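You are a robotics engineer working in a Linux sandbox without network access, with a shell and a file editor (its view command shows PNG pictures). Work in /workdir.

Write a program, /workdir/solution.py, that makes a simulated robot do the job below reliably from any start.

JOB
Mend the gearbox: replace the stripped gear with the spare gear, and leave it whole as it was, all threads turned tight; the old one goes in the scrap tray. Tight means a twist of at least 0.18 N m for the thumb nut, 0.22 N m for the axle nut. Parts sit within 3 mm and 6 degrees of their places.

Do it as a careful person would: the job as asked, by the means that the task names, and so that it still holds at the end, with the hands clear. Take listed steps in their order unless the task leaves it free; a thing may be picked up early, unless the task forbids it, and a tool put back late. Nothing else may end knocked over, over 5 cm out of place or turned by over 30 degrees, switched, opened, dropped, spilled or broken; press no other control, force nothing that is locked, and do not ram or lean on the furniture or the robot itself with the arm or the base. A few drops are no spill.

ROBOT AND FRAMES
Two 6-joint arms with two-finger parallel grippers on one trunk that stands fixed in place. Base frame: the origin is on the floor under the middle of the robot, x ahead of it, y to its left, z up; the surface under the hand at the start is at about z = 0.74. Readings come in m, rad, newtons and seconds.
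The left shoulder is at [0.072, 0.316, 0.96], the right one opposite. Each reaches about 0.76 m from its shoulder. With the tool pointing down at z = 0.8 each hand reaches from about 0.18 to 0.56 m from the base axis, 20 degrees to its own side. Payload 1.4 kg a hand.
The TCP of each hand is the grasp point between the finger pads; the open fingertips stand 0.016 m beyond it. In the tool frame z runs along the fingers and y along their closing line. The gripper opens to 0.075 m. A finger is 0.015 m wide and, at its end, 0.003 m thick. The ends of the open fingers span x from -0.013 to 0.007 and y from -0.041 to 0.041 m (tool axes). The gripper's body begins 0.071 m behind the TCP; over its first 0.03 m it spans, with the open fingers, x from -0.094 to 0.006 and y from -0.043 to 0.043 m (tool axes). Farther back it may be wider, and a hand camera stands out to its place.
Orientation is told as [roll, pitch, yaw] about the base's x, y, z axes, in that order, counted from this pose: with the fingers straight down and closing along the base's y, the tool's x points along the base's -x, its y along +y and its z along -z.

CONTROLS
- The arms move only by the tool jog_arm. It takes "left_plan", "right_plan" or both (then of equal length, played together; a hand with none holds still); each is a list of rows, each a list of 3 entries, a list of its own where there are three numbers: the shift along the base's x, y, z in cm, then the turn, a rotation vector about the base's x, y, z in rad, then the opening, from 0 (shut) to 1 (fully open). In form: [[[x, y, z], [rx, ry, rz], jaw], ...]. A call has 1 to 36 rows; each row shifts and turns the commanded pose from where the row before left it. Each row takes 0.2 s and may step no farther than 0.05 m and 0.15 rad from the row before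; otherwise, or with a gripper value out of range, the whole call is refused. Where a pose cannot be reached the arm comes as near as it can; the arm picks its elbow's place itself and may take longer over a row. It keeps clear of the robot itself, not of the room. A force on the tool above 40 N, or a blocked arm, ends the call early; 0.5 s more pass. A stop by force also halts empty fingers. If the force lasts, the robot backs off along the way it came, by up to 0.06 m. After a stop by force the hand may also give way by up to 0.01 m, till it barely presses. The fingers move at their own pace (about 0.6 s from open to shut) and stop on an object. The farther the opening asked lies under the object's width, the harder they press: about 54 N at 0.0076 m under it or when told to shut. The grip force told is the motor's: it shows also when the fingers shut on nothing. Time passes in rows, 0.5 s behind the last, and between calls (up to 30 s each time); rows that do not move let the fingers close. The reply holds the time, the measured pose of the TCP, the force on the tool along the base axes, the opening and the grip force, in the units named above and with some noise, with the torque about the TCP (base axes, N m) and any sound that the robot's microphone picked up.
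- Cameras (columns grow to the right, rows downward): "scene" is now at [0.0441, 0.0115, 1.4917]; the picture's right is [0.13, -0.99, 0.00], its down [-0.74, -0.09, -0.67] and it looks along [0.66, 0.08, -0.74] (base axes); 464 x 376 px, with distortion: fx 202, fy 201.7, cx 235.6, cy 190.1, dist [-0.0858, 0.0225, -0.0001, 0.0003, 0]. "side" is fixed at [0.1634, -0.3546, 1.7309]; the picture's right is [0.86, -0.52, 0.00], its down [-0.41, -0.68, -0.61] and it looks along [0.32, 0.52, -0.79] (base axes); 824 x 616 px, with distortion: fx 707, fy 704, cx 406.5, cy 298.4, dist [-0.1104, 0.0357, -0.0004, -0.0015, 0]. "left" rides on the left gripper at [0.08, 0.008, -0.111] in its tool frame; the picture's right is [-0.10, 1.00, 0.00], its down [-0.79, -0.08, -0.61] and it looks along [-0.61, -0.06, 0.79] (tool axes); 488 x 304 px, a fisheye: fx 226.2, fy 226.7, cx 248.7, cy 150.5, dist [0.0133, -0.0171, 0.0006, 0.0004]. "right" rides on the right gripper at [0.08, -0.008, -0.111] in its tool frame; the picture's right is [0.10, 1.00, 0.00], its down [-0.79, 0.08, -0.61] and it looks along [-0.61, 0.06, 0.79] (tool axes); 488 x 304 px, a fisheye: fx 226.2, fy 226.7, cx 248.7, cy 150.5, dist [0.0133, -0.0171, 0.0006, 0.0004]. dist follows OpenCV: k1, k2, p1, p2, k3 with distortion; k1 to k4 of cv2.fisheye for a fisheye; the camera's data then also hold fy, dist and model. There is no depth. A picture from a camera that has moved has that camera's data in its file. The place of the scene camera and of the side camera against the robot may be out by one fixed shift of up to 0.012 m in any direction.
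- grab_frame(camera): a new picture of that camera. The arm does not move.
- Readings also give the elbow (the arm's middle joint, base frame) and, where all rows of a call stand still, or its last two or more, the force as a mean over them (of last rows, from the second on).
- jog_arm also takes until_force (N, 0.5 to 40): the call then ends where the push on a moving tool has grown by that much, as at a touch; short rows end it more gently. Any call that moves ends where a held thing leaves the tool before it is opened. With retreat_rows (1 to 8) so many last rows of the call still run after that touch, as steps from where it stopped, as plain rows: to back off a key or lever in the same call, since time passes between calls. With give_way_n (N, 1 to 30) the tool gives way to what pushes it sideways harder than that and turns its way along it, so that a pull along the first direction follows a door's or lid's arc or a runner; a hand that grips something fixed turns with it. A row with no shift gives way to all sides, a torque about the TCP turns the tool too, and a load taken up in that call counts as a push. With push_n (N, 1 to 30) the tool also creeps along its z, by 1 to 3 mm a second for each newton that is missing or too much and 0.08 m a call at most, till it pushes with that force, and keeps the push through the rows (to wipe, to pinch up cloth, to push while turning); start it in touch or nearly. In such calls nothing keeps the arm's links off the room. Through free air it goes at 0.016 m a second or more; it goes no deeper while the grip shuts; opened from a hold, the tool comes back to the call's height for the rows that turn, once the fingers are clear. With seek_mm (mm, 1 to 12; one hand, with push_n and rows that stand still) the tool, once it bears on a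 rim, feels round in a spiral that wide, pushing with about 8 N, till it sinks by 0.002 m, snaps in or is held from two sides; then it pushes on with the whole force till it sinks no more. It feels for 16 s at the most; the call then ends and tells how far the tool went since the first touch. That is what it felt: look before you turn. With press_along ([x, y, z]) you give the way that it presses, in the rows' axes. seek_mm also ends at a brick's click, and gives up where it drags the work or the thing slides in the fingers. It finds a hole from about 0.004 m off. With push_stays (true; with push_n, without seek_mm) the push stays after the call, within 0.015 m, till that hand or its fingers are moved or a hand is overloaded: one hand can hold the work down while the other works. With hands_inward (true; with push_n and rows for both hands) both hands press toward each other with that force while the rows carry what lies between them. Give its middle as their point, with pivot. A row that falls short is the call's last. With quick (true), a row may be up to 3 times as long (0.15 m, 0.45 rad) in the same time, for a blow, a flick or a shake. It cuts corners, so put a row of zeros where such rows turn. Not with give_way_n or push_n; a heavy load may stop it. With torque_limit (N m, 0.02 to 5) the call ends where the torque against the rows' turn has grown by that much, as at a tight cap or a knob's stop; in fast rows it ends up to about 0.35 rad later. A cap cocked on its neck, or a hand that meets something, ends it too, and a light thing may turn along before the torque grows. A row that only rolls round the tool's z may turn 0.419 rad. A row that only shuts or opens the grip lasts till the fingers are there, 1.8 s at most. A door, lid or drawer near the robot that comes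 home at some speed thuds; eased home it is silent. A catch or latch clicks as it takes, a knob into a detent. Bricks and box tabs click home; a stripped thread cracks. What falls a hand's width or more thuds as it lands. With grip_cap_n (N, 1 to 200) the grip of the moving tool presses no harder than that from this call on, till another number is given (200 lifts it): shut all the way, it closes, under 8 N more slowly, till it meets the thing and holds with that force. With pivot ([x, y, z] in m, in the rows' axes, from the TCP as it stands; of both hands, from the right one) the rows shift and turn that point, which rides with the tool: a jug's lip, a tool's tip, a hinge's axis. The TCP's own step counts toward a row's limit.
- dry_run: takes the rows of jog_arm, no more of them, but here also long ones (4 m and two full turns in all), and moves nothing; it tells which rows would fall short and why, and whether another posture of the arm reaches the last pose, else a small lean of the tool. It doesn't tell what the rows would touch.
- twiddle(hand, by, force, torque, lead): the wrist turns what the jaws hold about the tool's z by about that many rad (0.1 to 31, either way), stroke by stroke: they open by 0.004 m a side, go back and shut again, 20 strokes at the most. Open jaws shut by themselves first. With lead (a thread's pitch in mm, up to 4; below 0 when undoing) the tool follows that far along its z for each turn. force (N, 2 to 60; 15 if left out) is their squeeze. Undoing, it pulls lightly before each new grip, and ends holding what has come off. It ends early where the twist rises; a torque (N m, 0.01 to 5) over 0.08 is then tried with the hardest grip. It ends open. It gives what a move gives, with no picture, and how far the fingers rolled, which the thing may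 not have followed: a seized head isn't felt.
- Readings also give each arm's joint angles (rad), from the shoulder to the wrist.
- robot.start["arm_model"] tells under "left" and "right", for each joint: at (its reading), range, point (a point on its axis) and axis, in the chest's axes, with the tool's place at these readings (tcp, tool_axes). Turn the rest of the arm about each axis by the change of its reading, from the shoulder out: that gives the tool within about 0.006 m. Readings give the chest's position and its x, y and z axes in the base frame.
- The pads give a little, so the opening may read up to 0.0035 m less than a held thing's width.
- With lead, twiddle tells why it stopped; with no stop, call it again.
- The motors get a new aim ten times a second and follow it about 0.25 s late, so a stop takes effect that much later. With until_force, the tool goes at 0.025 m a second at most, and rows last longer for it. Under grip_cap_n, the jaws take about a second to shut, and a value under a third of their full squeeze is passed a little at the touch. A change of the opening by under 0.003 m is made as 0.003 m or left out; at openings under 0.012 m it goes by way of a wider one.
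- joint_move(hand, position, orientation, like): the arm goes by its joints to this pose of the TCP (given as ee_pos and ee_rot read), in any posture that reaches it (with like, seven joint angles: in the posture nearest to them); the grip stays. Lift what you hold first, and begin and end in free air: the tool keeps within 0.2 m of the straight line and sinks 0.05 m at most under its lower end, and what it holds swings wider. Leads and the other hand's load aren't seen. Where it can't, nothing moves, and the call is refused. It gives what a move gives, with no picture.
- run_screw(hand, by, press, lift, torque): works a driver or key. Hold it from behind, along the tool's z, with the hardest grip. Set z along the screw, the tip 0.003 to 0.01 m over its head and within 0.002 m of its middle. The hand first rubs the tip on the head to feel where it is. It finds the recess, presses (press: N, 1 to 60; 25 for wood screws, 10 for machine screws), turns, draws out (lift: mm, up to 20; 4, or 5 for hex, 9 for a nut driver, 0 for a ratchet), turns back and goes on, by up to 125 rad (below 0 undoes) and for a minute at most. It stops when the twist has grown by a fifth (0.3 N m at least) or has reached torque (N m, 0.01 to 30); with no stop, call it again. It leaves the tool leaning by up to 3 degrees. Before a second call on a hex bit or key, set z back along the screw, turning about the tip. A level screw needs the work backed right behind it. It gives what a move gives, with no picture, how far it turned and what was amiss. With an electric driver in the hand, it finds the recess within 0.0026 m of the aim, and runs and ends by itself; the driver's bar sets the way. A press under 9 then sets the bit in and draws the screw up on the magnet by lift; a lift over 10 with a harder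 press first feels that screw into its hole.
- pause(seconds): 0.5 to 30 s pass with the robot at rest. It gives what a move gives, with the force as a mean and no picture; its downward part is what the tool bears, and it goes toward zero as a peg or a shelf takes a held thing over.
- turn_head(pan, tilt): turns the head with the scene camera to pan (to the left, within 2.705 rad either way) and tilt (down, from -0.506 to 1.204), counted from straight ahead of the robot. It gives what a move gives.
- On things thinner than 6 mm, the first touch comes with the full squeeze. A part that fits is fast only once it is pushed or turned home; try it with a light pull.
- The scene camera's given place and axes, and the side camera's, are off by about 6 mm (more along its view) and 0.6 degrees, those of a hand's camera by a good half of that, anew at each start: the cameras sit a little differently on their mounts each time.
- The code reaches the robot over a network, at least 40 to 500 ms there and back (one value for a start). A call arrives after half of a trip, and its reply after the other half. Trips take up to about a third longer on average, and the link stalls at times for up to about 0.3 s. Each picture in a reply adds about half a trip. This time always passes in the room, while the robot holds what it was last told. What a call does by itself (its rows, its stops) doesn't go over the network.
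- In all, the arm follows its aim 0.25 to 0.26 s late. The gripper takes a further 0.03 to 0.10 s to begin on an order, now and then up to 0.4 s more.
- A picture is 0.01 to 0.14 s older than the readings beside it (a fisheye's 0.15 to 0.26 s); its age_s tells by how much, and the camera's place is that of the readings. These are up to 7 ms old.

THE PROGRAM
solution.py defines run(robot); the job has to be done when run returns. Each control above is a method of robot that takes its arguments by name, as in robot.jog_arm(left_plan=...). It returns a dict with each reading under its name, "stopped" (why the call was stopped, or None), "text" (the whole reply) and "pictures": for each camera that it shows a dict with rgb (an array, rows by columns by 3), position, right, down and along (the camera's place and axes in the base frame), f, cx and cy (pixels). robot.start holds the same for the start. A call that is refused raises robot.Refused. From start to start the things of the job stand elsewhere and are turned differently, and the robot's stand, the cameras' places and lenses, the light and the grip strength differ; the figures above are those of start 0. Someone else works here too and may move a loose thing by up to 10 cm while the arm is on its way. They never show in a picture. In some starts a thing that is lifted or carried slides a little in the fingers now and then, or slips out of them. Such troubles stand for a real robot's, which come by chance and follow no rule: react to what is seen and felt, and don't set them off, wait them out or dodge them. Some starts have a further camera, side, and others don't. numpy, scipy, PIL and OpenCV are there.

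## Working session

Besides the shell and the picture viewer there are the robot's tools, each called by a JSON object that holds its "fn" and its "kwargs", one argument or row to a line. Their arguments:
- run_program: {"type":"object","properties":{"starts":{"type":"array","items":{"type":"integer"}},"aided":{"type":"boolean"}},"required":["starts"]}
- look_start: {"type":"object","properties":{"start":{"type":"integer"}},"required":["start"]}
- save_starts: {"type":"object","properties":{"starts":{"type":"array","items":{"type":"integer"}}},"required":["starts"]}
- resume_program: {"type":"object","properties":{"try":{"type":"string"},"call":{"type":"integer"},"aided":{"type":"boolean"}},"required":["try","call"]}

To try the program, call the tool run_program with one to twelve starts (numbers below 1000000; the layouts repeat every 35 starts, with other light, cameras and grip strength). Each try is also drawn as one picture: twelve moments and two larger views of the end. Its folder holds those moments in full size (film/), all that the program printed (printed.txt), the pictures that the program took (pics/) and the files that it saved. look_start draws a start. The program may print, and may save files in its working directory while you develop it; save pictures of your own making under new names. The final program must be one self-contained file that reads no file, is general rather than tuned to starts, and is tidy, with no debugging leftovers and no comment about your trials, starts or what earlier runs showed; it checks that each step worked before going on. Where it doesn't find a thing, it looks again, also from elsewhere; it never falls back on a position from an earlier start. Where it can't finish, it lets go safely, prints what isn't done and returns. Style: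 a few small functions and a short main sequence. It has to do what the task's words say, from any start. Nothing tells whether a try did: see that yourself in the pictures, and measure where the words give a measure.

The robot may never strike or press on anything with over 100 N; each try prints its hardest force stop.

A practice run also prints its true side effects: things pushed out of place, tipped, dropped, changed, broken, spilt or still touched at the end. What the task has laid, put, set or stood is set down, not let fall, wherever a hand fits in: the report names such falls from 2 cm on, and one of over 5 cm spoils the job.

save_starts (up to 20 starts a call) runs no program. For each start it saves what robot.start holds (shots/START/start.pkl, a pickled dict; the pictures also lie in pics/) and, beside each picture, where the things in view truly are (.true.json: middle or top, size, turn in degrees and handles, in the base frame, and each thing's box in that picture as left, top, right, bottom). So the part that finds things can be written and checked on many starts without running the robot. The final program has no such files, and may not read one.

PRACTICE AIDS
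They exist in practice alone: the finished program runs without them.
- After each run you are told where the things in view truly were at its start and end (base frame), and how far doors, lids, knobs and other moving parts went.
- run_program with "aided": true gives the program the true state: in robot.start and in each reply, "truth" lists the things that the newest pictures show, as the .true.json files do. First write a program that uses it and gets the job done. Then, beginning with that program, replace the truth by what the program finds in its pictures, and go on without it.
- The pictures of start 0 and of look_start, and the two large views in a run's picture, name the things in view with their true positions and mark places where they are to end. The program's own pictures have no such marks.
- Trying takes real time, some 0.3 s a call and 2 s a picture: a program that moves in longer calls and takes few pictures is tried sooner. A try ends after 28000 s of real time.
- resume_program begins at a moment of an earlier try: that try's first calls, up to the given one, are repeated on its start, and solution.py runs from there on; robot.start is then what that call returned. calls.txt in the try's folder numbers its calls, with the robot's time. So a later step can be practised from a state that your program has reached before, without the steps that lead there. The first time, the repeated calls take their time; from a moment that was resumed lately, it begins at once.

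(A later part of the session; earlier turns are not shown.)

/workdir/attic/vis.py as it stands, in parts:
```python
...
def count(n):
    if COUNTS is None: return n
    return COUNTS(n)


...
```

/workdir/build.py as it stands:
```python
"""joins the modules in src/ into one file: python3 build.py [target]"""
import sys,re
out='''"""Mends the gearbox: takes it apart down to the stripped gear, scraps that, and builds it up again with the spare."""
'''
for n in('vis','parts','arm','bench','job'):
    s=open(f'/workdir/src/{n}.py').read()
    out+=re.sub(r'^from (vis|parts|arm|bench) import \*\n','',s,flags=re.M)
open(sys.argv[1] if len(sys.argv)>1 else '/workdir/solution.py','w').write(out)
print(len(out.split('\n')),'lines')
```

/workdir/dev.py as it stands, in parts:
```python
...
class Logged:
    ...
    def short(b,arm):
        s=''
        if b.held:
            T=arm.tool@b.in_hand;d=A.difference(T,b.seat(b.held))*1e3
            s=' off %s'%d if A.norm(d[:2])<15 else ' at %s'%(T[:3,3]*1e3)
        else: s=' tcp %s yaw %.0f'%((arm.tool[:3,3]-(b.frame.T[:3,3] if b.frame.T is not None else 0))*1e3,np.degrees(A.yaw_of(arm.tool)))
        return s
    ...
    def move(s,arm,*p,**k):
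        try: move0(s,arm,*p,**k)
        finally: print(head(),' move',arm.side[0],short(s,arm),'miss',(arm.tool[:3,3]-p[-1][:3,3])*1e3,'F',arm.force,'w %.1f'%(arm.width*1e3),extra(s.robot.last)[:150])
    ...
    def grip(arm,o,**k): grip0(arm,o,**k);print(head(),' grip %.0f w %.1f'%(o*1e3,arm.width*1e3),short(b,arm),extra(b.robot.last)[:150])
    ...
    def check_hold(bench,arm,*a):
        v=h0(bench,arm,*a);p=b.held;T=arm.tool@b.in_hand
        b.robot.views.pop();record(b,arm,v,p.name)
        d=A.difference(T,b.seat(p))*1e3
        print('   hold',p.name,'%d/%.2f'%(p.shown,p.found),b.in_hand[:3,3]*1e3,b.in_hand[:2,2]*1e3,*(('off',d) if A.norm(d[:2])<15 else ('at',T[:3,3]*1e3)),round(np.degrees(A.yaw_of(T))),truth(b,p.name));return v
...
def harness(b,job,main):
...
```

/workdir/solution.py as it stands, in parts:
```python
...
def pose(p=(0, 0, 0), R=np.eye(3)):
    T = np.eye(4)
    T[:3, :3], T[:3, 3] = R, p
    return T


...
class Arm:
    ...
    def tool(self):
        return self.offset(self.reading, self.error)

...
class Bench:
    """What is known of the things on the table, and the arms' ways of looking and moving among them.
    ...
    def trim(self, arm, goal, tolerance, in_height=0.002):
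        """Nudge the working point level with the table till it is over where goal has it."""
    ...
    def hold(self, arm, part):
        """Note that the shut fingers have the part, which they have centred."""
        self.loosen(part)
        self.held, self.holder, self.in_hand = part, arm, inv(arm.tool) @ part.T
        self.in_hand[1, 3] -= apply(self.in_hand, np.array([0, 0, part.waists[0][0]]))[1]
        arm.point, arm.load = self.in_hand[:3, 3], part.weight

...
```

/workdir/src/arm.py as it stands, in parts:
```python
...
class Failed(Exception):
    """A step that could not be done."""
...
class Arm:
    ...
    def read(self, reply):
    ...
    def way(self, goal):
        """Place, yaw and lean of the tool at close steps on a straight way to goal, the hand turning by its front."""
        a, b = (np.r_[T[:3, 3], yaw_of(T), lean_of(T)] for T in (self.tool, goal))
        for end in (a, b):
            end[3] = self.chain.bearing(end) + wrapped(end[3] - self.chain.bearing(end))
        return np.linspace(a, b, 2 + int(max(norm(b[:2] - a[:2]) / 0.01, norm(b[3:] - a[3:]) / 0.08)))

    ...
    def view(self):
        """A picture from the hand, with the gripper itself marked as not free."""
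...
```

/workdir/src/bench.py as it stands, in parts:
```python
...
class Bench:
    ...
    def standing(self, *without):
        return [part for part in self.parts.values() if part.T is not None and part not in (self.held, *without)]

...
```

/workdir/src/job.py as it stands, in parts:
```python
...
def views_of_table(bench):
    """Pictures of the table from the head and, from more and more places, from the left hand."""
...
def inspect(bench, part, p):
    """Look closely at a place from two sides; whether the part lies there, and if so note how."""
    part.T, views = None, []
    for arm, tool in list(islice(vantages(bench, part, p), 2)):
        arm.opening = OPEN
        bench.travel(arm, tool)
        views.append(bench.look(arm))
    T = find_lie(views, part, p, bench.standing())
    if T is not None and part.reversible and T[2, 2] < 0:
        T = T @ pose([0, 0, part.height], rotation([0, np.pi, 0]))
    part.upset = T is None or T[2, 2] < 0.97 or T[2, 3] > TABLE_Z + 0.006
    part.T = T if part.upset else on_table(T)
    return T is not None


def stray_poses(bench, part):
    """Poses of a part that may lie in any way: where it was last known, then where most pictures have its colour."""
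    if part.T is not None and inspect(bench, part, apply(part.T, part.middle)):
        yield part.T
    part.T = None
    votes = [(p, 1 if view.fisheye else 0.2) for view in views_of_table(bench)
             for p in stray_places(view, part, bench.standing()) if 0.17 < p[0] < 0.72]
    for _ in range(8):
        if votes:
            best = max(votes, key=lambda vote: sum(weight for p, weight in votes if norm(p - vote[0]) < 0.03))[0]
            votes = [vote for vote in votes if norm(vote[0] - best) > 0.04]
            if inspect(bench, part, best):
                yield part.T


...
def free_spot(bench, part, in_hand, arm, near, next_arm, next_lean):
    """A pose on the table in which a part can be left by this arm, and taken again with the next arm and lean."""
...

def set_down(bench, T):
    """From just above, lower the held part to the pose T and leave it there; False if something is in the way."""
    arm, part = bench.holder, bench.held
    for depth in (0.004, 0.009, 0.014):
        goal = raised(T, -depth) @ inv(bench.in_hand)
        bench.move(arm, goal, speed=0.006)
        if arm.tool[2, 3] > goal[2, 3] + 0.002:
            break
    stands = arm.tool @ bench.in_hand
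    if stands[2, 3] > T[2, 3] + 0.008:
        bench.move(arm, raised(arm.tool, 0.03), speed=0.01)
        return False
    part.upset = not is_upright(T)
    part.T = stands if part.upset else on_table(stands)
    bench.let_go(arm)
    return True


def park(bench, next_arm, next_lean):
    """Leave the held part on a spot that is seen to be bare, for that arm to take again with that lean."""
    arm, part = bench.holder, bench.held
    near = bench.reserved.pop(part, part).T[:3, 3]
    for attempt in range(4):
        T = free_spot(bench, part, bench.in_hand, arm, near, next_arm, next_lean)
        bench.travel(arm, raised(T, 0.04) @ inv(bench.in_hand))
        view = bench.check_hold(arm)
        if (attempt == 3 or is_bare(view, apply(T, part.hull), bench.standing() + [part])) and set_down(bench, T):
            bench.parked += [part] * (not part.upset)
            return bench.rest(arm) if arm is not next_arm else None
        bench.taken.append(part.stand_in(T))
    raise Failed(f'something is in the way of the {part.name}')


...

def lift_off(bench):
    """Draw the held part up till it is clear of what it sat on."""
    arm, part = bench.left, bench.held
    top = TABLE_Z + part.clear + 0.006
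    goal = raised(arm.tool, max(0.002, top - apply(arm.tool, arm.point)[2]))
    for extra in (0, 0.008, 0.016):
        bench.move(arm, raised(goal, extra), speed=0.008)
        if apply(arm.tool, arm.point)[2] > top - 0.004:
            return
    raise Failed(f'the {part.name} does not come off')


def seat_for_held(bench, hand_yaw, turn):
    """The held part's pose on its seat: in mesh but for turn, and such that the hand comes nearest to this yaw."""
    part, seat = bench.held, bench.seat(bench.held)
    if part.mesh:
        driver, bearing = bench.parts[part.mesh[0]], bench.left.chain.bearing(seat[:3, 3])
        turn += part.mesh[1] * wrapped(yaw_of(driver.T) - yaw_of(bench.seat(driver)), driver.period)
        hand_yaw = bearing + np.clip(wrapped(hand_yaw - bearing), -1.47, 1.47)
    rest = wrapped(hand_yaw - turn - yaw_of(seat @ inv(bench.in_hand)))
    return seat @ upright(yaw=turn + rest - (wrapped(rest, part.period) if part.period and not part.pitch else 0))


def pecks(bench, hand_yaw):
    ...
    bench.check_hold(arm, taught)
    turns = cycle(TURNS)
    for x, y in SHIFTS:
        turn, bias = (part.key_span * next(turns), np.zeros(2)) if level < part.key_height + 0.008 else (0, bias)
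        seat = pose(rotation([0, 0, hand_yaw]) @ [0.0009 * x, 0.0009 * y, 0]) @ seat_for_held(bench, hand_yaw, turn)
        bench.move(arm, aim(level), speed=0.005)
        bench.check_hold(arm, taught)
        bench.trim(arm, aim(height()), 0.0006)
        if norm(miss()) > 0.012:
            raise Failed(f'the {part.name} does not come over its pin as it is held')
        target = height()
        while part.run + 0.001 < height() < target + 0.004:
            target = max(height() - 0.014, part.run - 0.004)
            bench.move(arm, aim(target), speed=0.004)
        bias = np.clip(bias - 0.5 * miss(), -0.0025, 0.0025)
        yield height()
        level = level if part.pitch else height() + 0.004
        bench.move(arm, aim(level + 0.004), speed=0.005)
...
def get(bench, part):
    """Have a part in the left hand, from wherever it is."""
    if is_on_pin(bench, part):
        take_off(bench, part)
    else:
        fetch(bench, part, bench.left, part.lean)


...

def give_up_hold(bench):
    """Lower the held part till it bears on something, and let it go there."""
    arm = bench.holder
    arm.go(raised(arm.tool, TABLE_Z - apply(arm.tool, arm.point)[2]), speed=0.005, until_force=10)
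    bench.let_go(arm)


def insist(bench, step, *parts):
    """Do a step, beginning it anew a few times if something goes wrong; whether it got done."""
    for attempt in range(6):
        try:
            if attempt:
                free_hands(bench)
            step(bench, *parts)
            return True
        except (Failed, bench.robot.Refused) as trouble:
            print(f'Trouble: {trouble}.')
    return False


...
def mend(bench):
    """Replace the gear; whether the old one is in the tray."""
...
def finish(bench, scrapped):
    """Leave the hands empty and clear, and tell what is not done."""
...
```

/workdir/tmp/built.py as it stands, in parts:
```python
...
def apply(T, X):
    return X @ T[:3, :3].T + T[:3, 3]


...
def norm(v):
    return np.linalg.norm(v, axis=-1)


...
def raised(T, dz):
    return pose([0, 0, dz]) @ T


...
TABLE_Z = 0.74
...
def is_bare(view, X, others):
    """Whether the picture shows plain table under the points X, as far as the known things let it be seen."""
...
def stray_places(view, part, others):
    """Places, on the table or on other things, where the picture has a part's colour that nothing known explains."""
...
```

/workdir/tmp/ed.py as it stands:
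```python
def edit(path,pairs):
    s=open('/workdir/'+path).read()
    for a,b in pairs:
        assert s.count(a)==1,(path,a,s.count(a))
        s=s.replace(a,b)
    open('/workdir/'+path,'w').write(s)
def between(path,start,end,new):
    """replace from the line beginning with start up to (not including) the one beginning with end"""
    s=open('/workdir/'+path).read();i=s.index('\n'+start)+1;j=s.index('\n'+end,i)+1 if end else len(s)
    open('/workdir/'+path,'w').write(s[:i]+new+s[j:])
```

```bash
cd /workdir/tmp; cat > e2.py <<'EOF'
from ed import *
between('src/job.py','def lift_off','def seat_for_held','''def lift_off(bench):
    """Draw the held part up till it is seen to be clear of what it sat on; one that sticks is left there."""
    arm, part = bench.left, bench.held
    to_go = lambda: TABLE_Z + part.clear + 0.006 - apply(arm.tool, arm.point)[2]
    for extra in (0, 0.004, 0.008, 0.012):
        bench.move(arm, raised(arm.tool, max(0.002, to_go()) + extra), speed=0.008)
        bench.check_hold(arm)
        if to_go() < 0.004:
            return
    give_up_hold(bench)
    raise Failed(f'the {part.name} does not come off')


''')
s=open('/workdir/src/job.py').read()
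i=s.index('def give_up_hold');j=s.index('def insist')
block=s[i:j];s=s[:i]+s[j:];k=s.index('def park(');s=s[:k]+block+s[k:]
open('/workdir/src/job.py','w').write(s)
edit('src/job.py',[
("""        if norm(miss()) > 0.012:
""","""        if norm(miss()) > 0.012 or bench.in_hand[2, 3] > part.grip_z + 0.015:
"""),
("""                    return T
    raise Failed(f'there is no free spot""","""                    return T
    bench.taken.clear()
    raise Failed(f'there is no free spot"""),
('''def set_down(bench, T):
    """From just above, lower the held part to the pose T and leave it there; False if something is in the way."""''',
'''def set_down(bench, T, leeway=0.008):
    """From just above, lower the held part to the pose T and leave it there; False if it stops over leeway short."""'''),
("""    if stands[2, 3] > T[2, 3] + 0.008:
""","""    if stands[2, 3] > T[2, 3] + leeway:
"""),
("""    for attempt in range(4):
        T = free_spot(""","""    for trust_eyes, leeway in ((True, 0.008), (True, 0.008), (True, 0.04), (False, 0.008)):
        T = free_spot("""),
("""        if (attempt == 3 or is_bare(view, apply(T, part.hull), bench.standing() + [part])) and set_down(bench, T):
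""","""        looks_free = not trust_eyes or is_bare(view, apply(T, part.hull), bench.standing() + [part])
        if looks_free and set_down(bench, T, leeway):
"""),
("""    votes = [(p, 1 if view.fisheye else 0.2) for view in views_of_table(bench)
             for p in stray_places(view, part, bench.standing()) if 0.17 < p[0] < 0.72]
""","""    lookalikes = [p.T[:2, 3] for p in bench.standing(*bench.mounted) if p.name == 'stripped gear']
    votes = [(p, 1 if view.fisheye else 0.2) for view in views_of_table(bench)
             for p in stray_places(view, part, bench.standing())
             if 0.17 < p[0] < 0.72 and all(norm(p[:2] - q) > 0.04 for q in lookalikes)]
"""),
])
EOF
python3 e2.py; cd ..; python3 build.py; python3 tmp/lint.py; cat tmp/harness_stress.py; cat tmp/harness_full.py; cat dev.py
```

```text
1952 lines
1952 lines
"""practice only: lets carried parts fall at random moments, to exercise the recovery"""
import sys;sys.path.insert(0,'/workdir')
from dev import *
import job,arm as A
RATE=0.006
def run(robot):
    b=job.Bench(Logged(robot));rng=np.random.default_rng();play0=A.Arm.play;last=[None]
    def play(arm,aims=(),**options):
        callers=set();f=sys._getframe()
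        while f: callers.add(f.f_code.co_name);f=f.f_back
        if arm is b.holder and callers&{'carry','lift_off','fetch'} and 'move' in callers and 'free_hands' not in callers:
            arm.queue(aims);aims=();rate=RATE*(.5 if b.held.weight>1 else 1)*(.3 if b.held is last[0] else 1)
            k=rng.geometric(rate)
            if k<len(arm.rows)-1:
                wide=float(min(arm.width+.008,.075)/.075);last[0]=b.held
                arm.rows=arm.rows[:k]+[r[:2]+[wide] for r in arm.rows[k:k+2]]+[[[0,0,0],[0,0,0],wide]]*2+[[[0,0,0],[0,0,0],0.]]*5
                play0(arm);arm.stopped='let fall'
                print('Trouble (mine): DROP',b.held.name,'at',((arm.tool@b.in_hand)[:3,3]-b.frame.T[:3,3])*1e3,'w %.0f'%(arm.width*1e3))
                return False
        return play0(arm,aims,**options)
    A.Arm.play=play
    harness(b,job,lambda:job.finish(b,job.mend(b)))
import sys;sys.path.insert(0,'/workdir')
from dev import *
import job
def run(robot):
    b=job.Bench(Logged(robot))
    harness(b,job,lambda:job.finish(b,job.mend(b)))
"""development helpers: logging, checkpoints"""
import sys,pickle,os,time
sys.path.insert(0,'/workdir/src')
import numpy as np
np.set_printoptions(precision=1,suppress=True,linewidth=220)
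TRUE={'wheel':'drive wheel','near thumb nut':'thumb nut','far thumb nut':'thumb nut','bridge':'bearing bridge','tray':'scrap tray'}
class Logged:
    def __init__(s,robot,n=0): s.r=robot;s.start=robot.start;s.Refused=robot.Refused;s.log=[];s.n=n;s.views=[];s.truth=None;s.last=None
    def __getattr__(s,name):
        if name.startswith('__'): raise AttributeError(name)
        def f(**k):
            r=getattr(s.r,name)(**k);s.n+=1;s.log.append(pickle.dumps((s.n,name,k,{a:b for a,b in r.items() if a!='pictures'})))
            if r.get('pictures'): s.pic=list(r['pictures'].values())[0]
            if 'time_s' in r and 'left_ee_pos' in r: s.last=r
            if r.get('truth'): s.truth=r['truth']
            return r
        return f
def extra(r):
    return ' | '.join(l for l in r['text'].split('\n') if not l.startswith(('left_','right_','chest','head','time_s','left joints allow','right joints allow')))
def attach(b,robot): b.robot=b.left.robot=b.right.robot=robot
def save(b,tag=''):
    r=b.robot;attach(b,None);pickle.dump((b,r.n),open(f'state_{r.n}.pkl','wb'));attach(b,r);print('checkpoint',tag,r.n)
def load(robot,path):
    b,n=pickle.load(open('/workdir/runs/'+path,'rb'));attach(b,Logged(robot,n))
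    import parts
    for k,p in parts.make_parts().items():
        o=b.parts[k].__dict__
        o.update({a:v for a,v in p.__dict__.items() if a not in('T','slack','shown','found','lean','span','upset')})
    if 'left_ee_pos' in robot.start: b.left.read(robot.start);b.right.read(robot.start)
    return b
def packed(pic):
    import cv2
    return dict(pic,rgb=cv2.imencode('.jpg',pic['rgb'][...,::-1],[cv2.IMWRITE_JPEG_QUALITY,95,cv2.IMWRITE_JPEG_SAMPLING_FACTOR,cv2.IMWRITE_JPEG_SAMPLING_FACTOR_444])[1])
def record(b,arm,view,tag=''):
    b.robot.views.append(dict(n=b.robot.n,tag=tag,pic=packed(b.robot.pic),T=view.T,tool=arm.tool,side=arm.side,mount=arm.mount,width=arm.width,poses={k:p.T for k,p in b.parts.items()},
        mounted=[p.name for p in b.mounted],held=b.held and b.held.name,found={k:(p.shown,p.found) for k,p in b.parts.items()},truth=b.robot.truth))
def truth(b,name):
    return [(np.array(t.get('centre',t.get('top')))*1e3,t.get('yaw'),t.get('tilt')) for t in (b.robot.truth or []) if t['name']==TRUE.get(name,name)]
def dump(b): pickle.dump((b.robot.log,b.robot.views),open('log.pkl','wb'))
def trace(b):
    """print and record every fit and every move"""
    import bench,arm as A
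    def short(b,arm):
        s=''
        if b.held:
            T=arm.tool@b.in_hand;d=A.difference(T,b.seat(b.held))*1e3
            s=' off %s'%d if A.norm(d[:2])<15 else ' at %s'%(T[:3,3]*1e3)
        else: s=' tcp %s yaw %.0f'%((arm.tool[:3,3]-(b.frame.T[:3,3] if b.frame.T is not None else 0))*1e3,np.degrees(A.yaw_of(arm.tool)))
        return s
    if getattr(bench.Bench,'traced',0): return
    bench.Bench.traced=1
    fit0,move0,nudge0,grip0=bench.Bench.fit,bench.Bench.move,A.Arm.nudge,A.Arm.grip
    head=lambda:'%d t%.0f'%(b.robot.n,b.robot.last['time_s'] if b.robot.last else 0)
    def fit(s,view,arm,part=None,*a,**k):
        fit0(s,view,arm,part,*a,**k)
        if s.robot.views and s.robot.views[-1]['n']==s.robot.n: s.robot.views.pop()
        record(s,arm,view,s.held.name if s.held else part.name if part else '')
        g=s.gearbox_found() if arm is s.left else None
        print(head(),' fit',arm.side[0],'err',arm.error*1e3,'box %s'%(g and round(g,2)),*['%s %d/%.2f'%(p.name,p.shown,p.found) for p in(part,s.held) if p],
              ('hand %s %s'%(s.in_hand[:3,3]*1e3,s.in_hand[:2,2]*1e3)+short(s,arm) if s.held else ''),(part.T[:2,3]*1e3,round(np.degrees(A.yaw_of(part.T)))) if part else '',truth(s,(part or s.held).name) if part or s.held else '')
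    def move(s,arm,*p,**k):
        try: move0(s,arm,*p,**k)
        finally: print(head(),' move',arm.side[0],short(s,arm),'miss',(arm.tool[:3,3]-p[-1][:3,3])*1e3,'F',arm.force,'w %.1f'%(arm.width*1e3),extra(s.robot.last)[:150])
    def nudge(arm,sh): nudge0(arm,sh);print(head(),' nudge',sh[:2]*1e3,short(b,arm))
    def grip(arm,o,**k): grip0(arm,o,**k);print(head(),' grip %.0f w %.1f'%(o*1e3,arm.width*1e3),short(b,arm),extra(b.robot.last)[:150])
    bench.Bench.fit,bench.Bench.move,A.Arm.nudge,A.Arm.grip=fit,move,nudge,grip
def steps(b,job):
    """print and checkpoint around the job's steps"""
    import arm as A,bench as B
    if getattr(job,'wrapped_steps',0): return
    job.wrapped_steps=1
    def show(r):
        if isinstance(r,job.Grasp): return '%s %s yaw %.0f lean %.0f w %.0f %s'%(r.arm.side,r.tool[:3,3]*1e3,np.degrees(A.yaw_of(r.tool)),np.degrees(A.lean_of(r.tool)),r.width*1e3,r.as_wished)
        if isinstance(r,np.ndarray) and r.shape==(4,4): return '%s up %s yaw %.0f'%(r[:3,3]*1e3,r[:3,2].round(2)*100,np.degrees(A.yaw_of(r)))
        return r
    def wrap(name,keep=False,result=False):
        f=getattr(job,name)
        def g(*a,**k):
            ps=[x for x in a if hasattr(x,'name')]
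            if not result or name in('inspect',): print('>>',name,*[x.name for x in ps],flush=True)
            c=time.process_time();r=f(*a,**k);c=time.process_time()-c
            if keep:
                save(b,name+' '+' '.join(x.name for x in ps));print('   real time',time.strftime('%H:%M:%S'),*[(x.name,x.T is not None and x.T[:3,3]*1e3,truth(b,x.name)) for x in ps])
            elif result: print('<<',name,show(r),'cpu %.1f'%c if c>1 else '',*([show(ps[0].T),truth(b,ps[0].name)] if name in('inspect','is_in_tray') else []),flush=True)
            if name in('is_bare','is_in_tray','inspect'): b.robot.views[-1]['tag']+=' %s %s'%(name,r)
            return r
        setattr(job,name,g)
    for n in('survey','put_aside','scrap','put_on'): wrap(n,True)
    for n in('find_gearbox','square_up','fetch','park','pecks','free_hands','lift_off','note_turn','withdraw','stray_poses','upright_poses'): wrap(n)
    for n in('sight','height_on_pin','tighten','inspect','makeshift','is_bare','is_in_tray','set_down','free_spot','hover_over'): wrap(n,result=True)
    s0,c0,h0,o0=job.stroke,A.Arm.calibrate,B.Bench.check_hold,B.Bench.overview
    def stroke(bench,part,*a,**k):
        arm=bench.left;z=arm.tool[2,3];r=s0(bench,part,*a,**k)
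        print(b.robot.n,' stroke yaw %.0f rise %.1f h %.1f'%(np.degrees(A.yaw_of(arm.tool)),(arm.tool[2,3]-z)*1e3,(part.T-b.seat(part))[2,3]*1e3),'nut',(A.inv(arm.tool)@part.T)[:3,3]*1e3,'F',arm.force,'Mz %.2f w %.1f'%(arm.torque[2],arm.width*1e3),extra(b.robot.last)[:70],[(float(t[0][2]),t[1]) for t in truth(b,part.name) if A.norm(t[0][:2]/1e3-part.T[:2,3])<.02]);return r
    def calibrate(arm):
        r=c0(arm);print(b.robot.n,' calibrate',arm.side,round(r,2),A.difference(arm.mount,A.MOUNTS[arm.side])*1e3);return r
    def check_hold(bench,arm,*a):
        v=h0(bench,arm,*a);p=b.held;T=arm.tool@b.in_hand
        b.robot.views.pop();record(b,arm,v,p.name)
        d=A.difference(T,b.seat(p))*1e3
        print('   hold',p.name,'%d/%.2f'%(p.shown,p.found),b.in_hand[:3,3]*1e3,b.in_hand[:2,2]*1e3,*(('off',d) if A.norm(d[:2])<15 else ('at',T[:3,3]*1e3)),round(np.degrees(A.yaw_of(T))),truth(b,p.name));return v
    def overview(bench):
        v=o0(bench);record(b,b.left,v,'scene');b.robot.views[-1]['side']='scene';return v
    w0=job.comes_away
    def comes_away(arm):
        z=arm.tool[2,3];r=w0(arm);print(b.robot.n,' pull',r,'rise %.1f'%((arm.tool[2,3]-z)*1e3),arm.force);return r
    job.comes_away,job.stroke,A.Arm.calibrate,B.Bench.check_hold,B.Bench.overview=comes_away,stroke,calibrate,check_hold,overview
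def harness(b,job,main):
    out,sys.stdout=sys.stdout,open('trace.txt','w',buffering=1)
    trace(b);steps(b,job)
    try: main()
    finally:
        dump(b);sys.stdout=out
        for l in open('trace.txt'):
            if l.startswith(('Trouble','Not done','For now')): print(l[:110].strip())
```

```bash
cd /workdir/tmp; cat > e3.py <<'EOF'
from ed import *
edit('src/job.py',[("""        bench.check_hold(arm)
        if to_go() < 0.004:""","""        bench.check_hold(arm, bench.taught.get(part))
        if to_go() < 0.004:""")])
EOF
python3 e3.py; cat > harness_slide.py <<'EOF'
"""practice only: grips parts higher than the program believes, and lets some fall back on their pin"""
import sys;sys.path.insert(0,'/workdir')
from dev import *
import job,arm as A
def run(robot):
    b=job.Bench(Logged(robot));rng=np.random.default_rng();take0,lift0=job.take,job.lift_off;count={}
    def take(bench,arm,part,width):
        tall=part.name=='output gear';count[part]=count.get(part,0)+1
        if abs(width-part.width)>1e-4 or abs(part.T[2,2]-1)>.01 or count[part]>3 or rng.random()>(.7 if tall else .35): return take0(bench,arm,part,width)
        s=rng.choice([8,14,24,32,40])/1e3 if tall else rng.uniform(.3,.6)*(part.height-part.grip_z+.016)
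        bench.move(arm,job.raised(arm.tool,s),speed=.006);bench.trim(arm,job.raised(job.pose(part.T[:3,3]+[0,0,part.grip_z],arm.tool[:3,:3]),s),.0015)
        arm.grip(0,grip_cap_n=200);part.T=job.raised(part.T,s);bench.hold(arm,part)
        print('Trouble (mine): SLIDE',part.name,'%.0f'%(s*1e3),'w %.0f'%(arm.width*1e3))
    def lift_off(bench):
        arm,part=bench.left,bench.held
        if part.name in('output gear','wheel') and count[part]==1 and rng.random()<.4:
            bench.move(arm,job.raised(arm.tool,.045 if part.name=='output gear' else .016),speed=.008)
            arm.grip(arm.width+.01);arm.grip(0);arm.dropped=bool(rng.random()<.5)
            print('Trouble (mine): FALL BACK',part.name,'w %.0f'%(arm.width*1e3),'told' if arm.dropped else 'untold')
        return lift0(bench)
    job.take,job.lift_off=take,lift_off
    harness(b,job,lambda:job.finish(b,job.mend(b)))
EOF
cd ..; python3 build.py; cp solution.py attic/solution_064.py; cp tmp/harness_slide.py solution.py
```

```text
1952 lines
```

{"fn": "run_program", "kwargs": {
  "starts": [241,247,245,166,186,110,226,228],
  "aided": true
}}

```text
start 241: the program ran to its end; ended at 2527 s after 1037 calls; force stops 0; side effects: none; picture: runs/064_start241/film.png
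truly, at the start (base frame, m): spare gear middle [0.363, 0.174, 0.754], turned 175.0 degrees; output gear middle [0.457, 0.35, 0.827], turned -90.0 degrees; drive wheel middle [0.457, 0.35, 0.854], turned -90.0 degrees; bearing bridge middle [0.457, 0.317, 0.809], turned -90.0 degrees; spacer middle [0.457, 0.35, 0.877], turned -90.0 degrees; thumb nut middle [0.457, 0.398, 0.821], turned -90.0 degrees; thumb nut middle [0.457, 0.237, 0.821], turned -90.0 degrees; axle nut middle [0.457, 0.35, 0.891], turned -90.0 degrees; stripped gear middle [0.457, 0.307, 0.786], turned -90.0 degrees; scrap tray top [0.55, -0.023, 0.744], turned -94.0 degrees; scrap tray middle [0.55, -0.023, 0.754], turned -94.0 degrees
truly, at the end (base frame, m): spare gear middle [0.457, 0.307, 0.786], turned 162.0 degrees; output gear middle [0.457, 0.35, 0.827], turned -91.0 degrees; drive wheel middle [0.457, 0.35, 0.854], turned 87.0 degrees; bearing bridge middle [0.457, 0.317, 0.809], turned -90.0 degrees; spacer middle [0.457, 0.35, 0.877], turned -94.0 degrees; thumb nut middle [0.457, 0.237, 0.821], turned -84.0 degrees; axle nut middle [0.457, 0.35, 0.891], turned 24.0 degrees; stripped gear middle [0.542, -0.017, 0.758], turned -22.0 degrees; scrap tray top [0.55, -0.023, 0.744], turned -94.0 degrees; leaflet middle [0.715, 0.31, 0.873], turned -77.0 degrees; scrap tray middle [0.55, -0.023, 0.754], turned -94.0 degrees
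Trouble (mine): SLIDE wheel 6 w 37
Trouble: the wheel left the fingers.
Trouble (mine): SLIDE stripped gear 5 w 27
Trouble (mine): SLIDE far thumb nut 3 w 25
Trouble: the spacer left the fingers.
Trouble (mine): SLIDE axle nut 8 w 36

start 247: the program ran to its end; ended at 2363 s after 1014 calls; force stops 0; side effects: none; picture: runs/064_start247/film.png
truly, at the start (base frame, m): spare gear middle [0.601, 0.185, 0.754], turned -179.0 degrees; output gear middle [0.457, 0.35, 0.827], turned -90.0 degrees; drive wheel middle [0.457, 0.35, 0.854], turned -90.0 degrees; bearing bridge middle [0.457, 0.317, 0.809], turned -90.0 degrees; spacer middle [0.457, 0.35, 0.877], turned -90.0 degrees; thumb nut middle [0.457, 0.237, 0.821], turned -90.0 degrees; axle nut middle [0.457, 0.35, 0.891], turned -90.0 degrees; stripped gear middle [0.457, 0.307, 0.786], turned -90.0 degrees; scrap tray top [0.584, -0.185, 0.744], turned -65.0 degrees; scrap tray middle [0.584, -0.185, 0.754], turned -65.0 degrees
truly, at the end (base frame, m): spare gear middle [0.457, 0.307, 0.786], turned 18.0 degrees; output gear middle [0.457, 0.35, 0.827], turned -90.0 degrees; drive wheel middle [0.457, 0.35, 0.854], turned -30.0 degrees; bearing bridge middle [0.456, 0.317, 0.809], turned -90.0 degrees; spacer middle [0.457, 0.349, 0.877], turned -90.0 degrees; thumb nut middle [0.457, 0.237, 0.821], turned -69.0 degrees; axle nut middle [0.457, 0.35, 0.891], turned -48.0 degrees; stripped gear middle [0.589, -0.18, 0.758], turned -68.0 degrees; scrap tray top [0.584, -0.185, 0.744], turned -65.0 degrees; scrap tray middle [0.584, -0.185, 0.754], turned -65.0 degrees
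Trouble (mine): SLIDE spacer 4 w 28
Trouble (mine): SLIDE bridge 5 w 42
Trouble (mine): SLIDE output gear 40 w 21
Trouble (mine): SLIDE stripped gear 5 w 27
Trouble (mine): SLIDE spare gear 4 w 27
Trouble (mine): SLIDE output gear 8 w 24
Trouble (mine): SLIDE wheel 5 w 37

start 245: the program ran to its end; ended at 2782 s after 1088 calls; force stops 0; side effects: none; picture: runs/064_start245/film.png
truly, at the start (base frame, m): spare gear middle [0.614, 0.213, 0.754], turned -5.0 degrees; output gear middle [0.507, 0.35, 0.827], turned -90.0 degrees; drive wheel middle [0.507, 0.35, 0.854], turned -90.0 degrees; bearing bridge middle [0.507, 0.317, 0.809], turned -90.0 degrees; spacer middle [0.507, 0.35, 0.877], turned -90.0 degrees; thumb nut middle [0.507, 0.398, 0.821], turned -90.0 degrees; thumb nut middle [0.507, 0.237, 0.821], turned -90.0 degrees; axle nut middle [0.507, 0.35, 0.891], turned -90.0 degrees; stripped gear middle [0.507, 0.307, 0.786], turned -90.0 degrees; scrap tray top [0.54, -0.203, 0.744], turned -88.0 degrees; scrap tray middle [0.54, -0.203, 0.754], turned -88.0 degrees
truly, at the end (base frame, m): spare gear middle [0.507, 0.307, 0.786], turned -55.0 degrees; output gear middle [0.507, 0.35, 0.827], turned -90.0 degrees; drive wheel middle [0.507, 0.35, 0.854], turned -90.0 degrees; bearing bridge middle [0.508, 0.317, 0.809], turned -90.0 degrees; spacer middle [0.507, 0.35, 0.877], turned -89.0 degrees; thumb nut middle [0.507, 0.398, 0.821], turned -45.0 degrees; thumb nut middle [0.507, 0.237, 0.821], turned -72.0 degrees; axle nut middle [0.507, 0.35, 0.891], turned -118.0 degrees; stripped gear middle [0.539, -0.203, 0.758], turned 54.0 degrees; scrap tray top [0.54, -0.203, 0.744], turned -88.0 degrees; scrap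 tray middle [0.54, -0.203, 0.754], turned -88.0 degrees
Trouble (mine): SLIDE spacer 3 w 28
Trouble (mine): SLIDE output gear 8 w 25
Trouble (mine): FALL BACK output gear w 12 untold
Trouble: the left arm was stopped: stopped in row 18 (left hand): the arm was blocked (hand on something outsi
Trouble (mine): FALL BACK output gear w 0 untold
Trouble: the output gear left the fingers.
Trouble (mine): SLIDE output gear 8 w 25
Trouble (mine): SLIDE stripped gear 7 w 28
Trouble (mine): SLIDE spare gear 7 w 26
Trouble: the spare gear left the fingers.
Trouble (mine): SLIDE bridge 4 w 42
Trouble (mine): SLIDE near thumb nut 6 w 25

start 166: the program ran to its end; ended at 2695 s after 1104 calls; force stops 0; side effects: none; picture: runs/064_start166/film.png
truly, at the start (base frame, m): spare gear middle [0.617, 0.124, 0.754], turned 61.0 degrees; output gear middle [0.507, 0.25, 0.827], turned -90.0 degrees; drive wheel middle [0.507, 0.25, 0.854], turned -90.0 degrees; bearing bridge middle [0.507, 0.217, 0.809], turned -90.0 degrees; spacer middle [0.507, 0.25, 0.877], turned -90.0 degrees; thumb nut middle [0.507, 0.298, 0.821], turned -90.0 degrees; thumb nut middle [0.507, 0.137, 0.821], turned -90.0 degrees; axle nut middle [0.507, 0.25, 0.891], turned -90.0 degrees; stripped gear middle [0.507, 0.207, 0.786], turned -90.0 degrees; scrap tray top [0.722, -0.186, 0.744], turned -76.0 degrees; scrap tray middle [0.722, -0.186, 0.754], turned -76.0 degrees; leaflet middle [0.828, 0.192, 0.873], turned -99.0 degrees
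truly, at the end (base frame, m): spare gear middle [0.507, 0.207, 0.786], turned -55.0 degrees; output gear middle [0.507, 0.25, 0.827], turned -90.0 degrees; drive wheel middle [0.507, 0.25, 0.854], turned -90.0 degrees; bearing bridge middle [0.507, 0.218, 0.809], turned -90.0 degrees; spacer middle [0.508, 0.25, 0.877], turned -90.0 degrees; thumb nut middle [0.507, 0.298, 0.821], turned -61.0 degrees; thumb nut middle [0.507, 0.137, 0.821], turned -22.0 degrees; axle nut middle [0.507, 0.25, 0.891], turned -62.0 degrees; stripped gear middle [0.711, -0.189, 0.758], turned -42.0 degrees; scrap tray top [0.722, -0.186, 0.744], turned -76.0 degrees
Trouble (mine): SLIDE stripped gear 7 w 27
Trouble (mine): SLIDE spare gear 5 w 26
Trouble (mine): SLIDE bridge 4 w 42
Trouble (mine): SLIDE near thumb nut 4 w 25
Trouble (mine): SLIDE spacer 3 w 28

start 186: the program ran to its end; ended at 2881 s after 1176 calls; force stops 0; side effects: none; picture: runs/064_start186/film.png
truly, at the start (base frame, m): spare gear middle [0.403, 0.156, 0.754], turned -5.0 degrees; output gear middle [0.507, 0.25, 0.827], turned -90.0 degrees; drive wheel middle [0.507, 0.25, 0.854], turned -90.0 degrees; bearing bridge middle [0.507, 0.217, 0.809], turned -90.0 degrees; spacer middle [0.507, 0.25, 0.877], turned -90.0 degrees; thumb nut middle [0.507, 0.298, 0.821], turned -90.0 degrees; thumb nut middle [0.507, 0.137, 0.821], turned -90.0 degrees; axle nut middle [0.507, 0.25, 0.891], turned -90.0 degrees; stripped gear middle [0.507, 0.207, 0.786], turned -90.0 degrees; scrap tray top [0.603, -0.067, 0.744], turned -38.0 degrees; scrap tray middle [0.603, -0.067, 0.754], turned -38.0 degrees
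truly, at the end (base frame, m): spare gear middle [0.507, 0.207, 0.786], turned -54.0 degrees; output gear middle [0.507, 0.25, 0.827], turned -90.0 degrees; drive wheel middle [0.507, 0.249, 0.854], turned -90.0 degrees; bearing bridge middle [0.508, 0.218, 0.809], turned -90.0 degrees; spacer middle [0.507, 0.25, 0.877], turned -90.0 degrees; thumb nut middle [0.507, 0.298, 0.821], turned 23.0 degrees; thumb nut middle [0.507, 0.137, 0.821], turned 7.0 degrees; axle nut middle [0.507, 0.25, 0.891], turned -63.0 degrees; stripped gear middle [0.607, -0.067, 0.758], turned 2.0 degrees; scrap tray top [0.603, -0.067, 0.744], turned -38.0 degrees; scrap tray middle [0.603, -0.067, 0.754], turned -38.0 degrees
Trouble (mine): FALL BACK wheel w 7 told
Trouble: the wheel left the fingers.
Trouble (mine): SLIDE bridge 4 w 42
Trouble (mine): SLIDE output gear 40 w 21
Trouble (mine): SLIDE output gear 24 w 21
Trouble: the output gear does not come over its pin as it is held.
Trouble (mine): SLIDE wheel 4 w 37
Trouble (mine): SLIDE spacer 3 w 28

start 110: the program ran to its end; ended at 2738 s after 1051 calls; force stops 0; side effects: none; picture: runs/064_start110/film.png
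truly, at the start (base frame, m): spare gear middle [0.443, 0.128, 0.754], turned -30.0 degrees; output gear middle [0.457, 0.35, 0.827], turned -90.0 degrees; drive wheel middle [0.457, 0.35, 0.854], turned -90.0 degrees; bearing bridge middle [0.457, 0.317, 0.809], turned -90.0 degrees; spacer middle [0.457, 0.35, 0.877], turned -90.0 degrees; thumb nut middle [0.457, 0.237, 0.821], turned -90.0 degrees; axle nut middle [0.457, 0.35, 0.891], turned -90.0 degrees; stripped gear middle [0.457, 0.307, 0.786], turned -90.0 degrees; scrap tray top [0.598, -0.053, 0.744], turned -88.0 degrees; scrap tray middle [0.598, -0.053, 0.754], turned -88.0 degrees
truly, at the end (base frame, m): spare gear middle [0.457, 0.307, 0.786], turned -55.0 degrees; output gear middle [0.457, 0.35, 0.827], turned -90.0 degrees; drive wheel middle [0.457, 0.35, 0.854], turned -90.0 degrees; bearing bridge middle [0.457, 0.317, 0.809], turned -90.0 degrees; spacer middle [0.457, 0.35, 0.877], turned -90.0 degrees; thumb nut middle [0.457, 0.237, 0.821], turned -76.0 degrees; axle nut middle [0.457, 0.35, 0.891], turned -53.0 degrees; stripped gear middle [0.6, -0.052, 0.758], turned -90.0 degrees; scrap tray top [0.598, -0.053, 0.744], turned -88.0 degrees
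Trouble (mine): SLIDE wheel 6 w 37
Trouble (mine): FALL BACK wheel w 7 untold
Trouble: the wheel does not come off.
Trouble (mine): SLIDE output gear 40 w 21
Trouble (mine): SLIDE output gear 24 w 21
Trouble: the output gear does not come over its pin as it is held.
Trouble (mine): SLIDE output gear 14 w 24
Trouble (mine): SLIDE near thumb nut 5 w 25
Trouble (mine): SLIDE axle nut 9 w 36

start 226: the program ran to its end; ended at 2759 s after 1086 calls; force stops 0; side effects: none; picture: runs/064_start226/film.png
truly, at the start (base frame, m): spare gear middle [0.516, -0.016, 0.754], turned 25.0 degrees; output gear middle [0.507, 0.3, 0.827], turned -90.0 degrees; drive wheel middle [0.507, 0.3, 0.854], turned -90.0 degrees; bearing bridge middle [0.507, 0.267, 0.809], turned -90.0 degrees; spacer middle [0.507, 0.3, 0.877], turned -90.0 degrees; thumb nut middle [0.507, 0.187, 0.821], turned -90.0 degrees; axle nut middle [0.507, 0.3, 0.891], turned -90.0 degrees; stripped gear middle [0.507, 0.257, 0.786], turned -90.0 degrees; scrap tray top [0.539, -0.163, 0.744], turned -122.0 degrees; scrap tray middle [0.539, -0.163, 0.754], turned -122.0 degrees
truly, at the end (base frame, m): spare gear middle [0.507, 0.257, 0.786], turned 17.0 degrees; output gear middle [0.507, 0.3, 0.827], turned -89.0 degrees; drive wheel middle [0.507, 0.299, 0.854], turned -89.0 degrees; bearing bridge middle [0.507, 0.268, 0.809], turned -90.0 degrees; spacer middle [0.507, 0.3, 0.877], turned -105.0 degrees; thumb nut middle [0.507, 0.187, 0.821], turned -133.0 degrees; axle nut middle [0.507, 0.3, 0.891], turned 17.0 degrees; stripped gear middle [0.541, -0.162, 0.758], turned -89.0 degrees; scrap tray top [0.539, -0.163, 0.744], turned -122.0 degrees; scrap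 tray middle [0.539, -0.163, 0.754], turned -122.0 degrees
Trouble (mine): SLIDE spacer 4 w 28
Trouble (mine): SLIDE wheel 7 w 37
Trouble (mine): SLIDE output gear 14 w 24
Trouble (mine): FALL BACK output gear w 7 told
Trouble: the output gear left the fingers.
Trouble (mine): SLIDE output gear 32 w 21
Trouble (mine): SLIDE stripped gear 5 w 27
Trouble (mine): SLIDE stripped gear 7 w 27
Trouble (mine): SLIDE spare gear 7 w 27
Trouble (mine): SLIDE far thumb nut 3 w 26
Trouble (mine): SLIDE spacer 3 w 29
Trouble (mine): SLIDE axle nut 8 w 36

start 228: the program ran to its end; ended at 2785 s after 1174 calls; force stops 0; side effects: none; picture: runs/064_start228/film.png
truly, at the start (base frame, m): spare gear middle [0.595, 0.124, 0.754], turned 154.0 degrees; output gear middle [0.507, 0.35, 0.827], turned -90.0 degrees; drive wheel middle [0.507, 0.35, 0.854], turned -90.0 degrees; bearing bridge middle [0.507, 0.317, 0.809], turned -90.0 degrees; spacer middle [0.507, 0.35, 0.877], turned -90.0 degrees; thumb nut middle [0.507, 0.237, 0.821], turned -90.0 degrees; axle nut middle [0.507, 0.35, 0.891], turned -90.0 degrees; stripped gear middle [0.507, 0.307, 0.786], turned -90.0 degrees; scrap tray top [0.689, -0.165, 0.744], turned -105.0 degrees; scrap tray middle [0.689, -0.165, 0.754], turned -105.0 degrees
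truly, at the end (base frame, m): spare gear middle [0.507, 0.307, 0.786], turned 126.0 degrees; output gear middle [0.507, 0.35, 0.827], turned -30.0 degrees; drive wheel middle [0.507, 0.35, 0.854], turned -90.0 degrees; bearing bridge middle [0.506, 0.317, 0.809], turned -90.0 degrees; spacer middle [0.507, 0.35, 0.877], turned -81.0 degrees; thumb nut middle [0.507, 0.237, 0.821], turned -72.0 degrees; axle nut middle [0.507, 0.35, 0.891], turned -127.0 degrees; stripped gear middle [0.691, -0.164, 0.758], turned -29.0 degrees; scrap tray top [0.689, -0.165, 0.744], turned -105.0 degrees
Trouble (mine): SLIDE wheel 4 w 37
Trouble (mine): FALL BACK wheel w 7 told
Trouble: the wheel left the fingers.
Trouble (mine): SLIDE wheel 6 w 37
Trouble (mine): SLIDE output gear 14 w 25
Trouble (mine): SLIDE output gear 40 w 21
Trouble: the output gear does not come over its pin as it is held.
Trouble (mine): SLIDE output gear 24 w 21
Trouble: the output gear does not come over its pin as it is held.
Trouble (mine): SLIDE far thumb nut 4 w 26
Trouble (mine): SLIDE spacer 3 w 28
Trouble: the spacer left the fingers.
Trouble (mine): SLIDE spacer 3 w 28
Trouble (mine): SLIDE axle nut 9 w 36
```

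```bash
cd /workdir; python3 build.py
```

```text
1952 lines
```

```bash
cd /workdir; python3 build.py; python3 tmp/lint.py; cp solution.py attic/solution_065.py; rm -rf attic/src_065; cp -r src attic/src_065
```

```text
1952 lines
1952 lines
```

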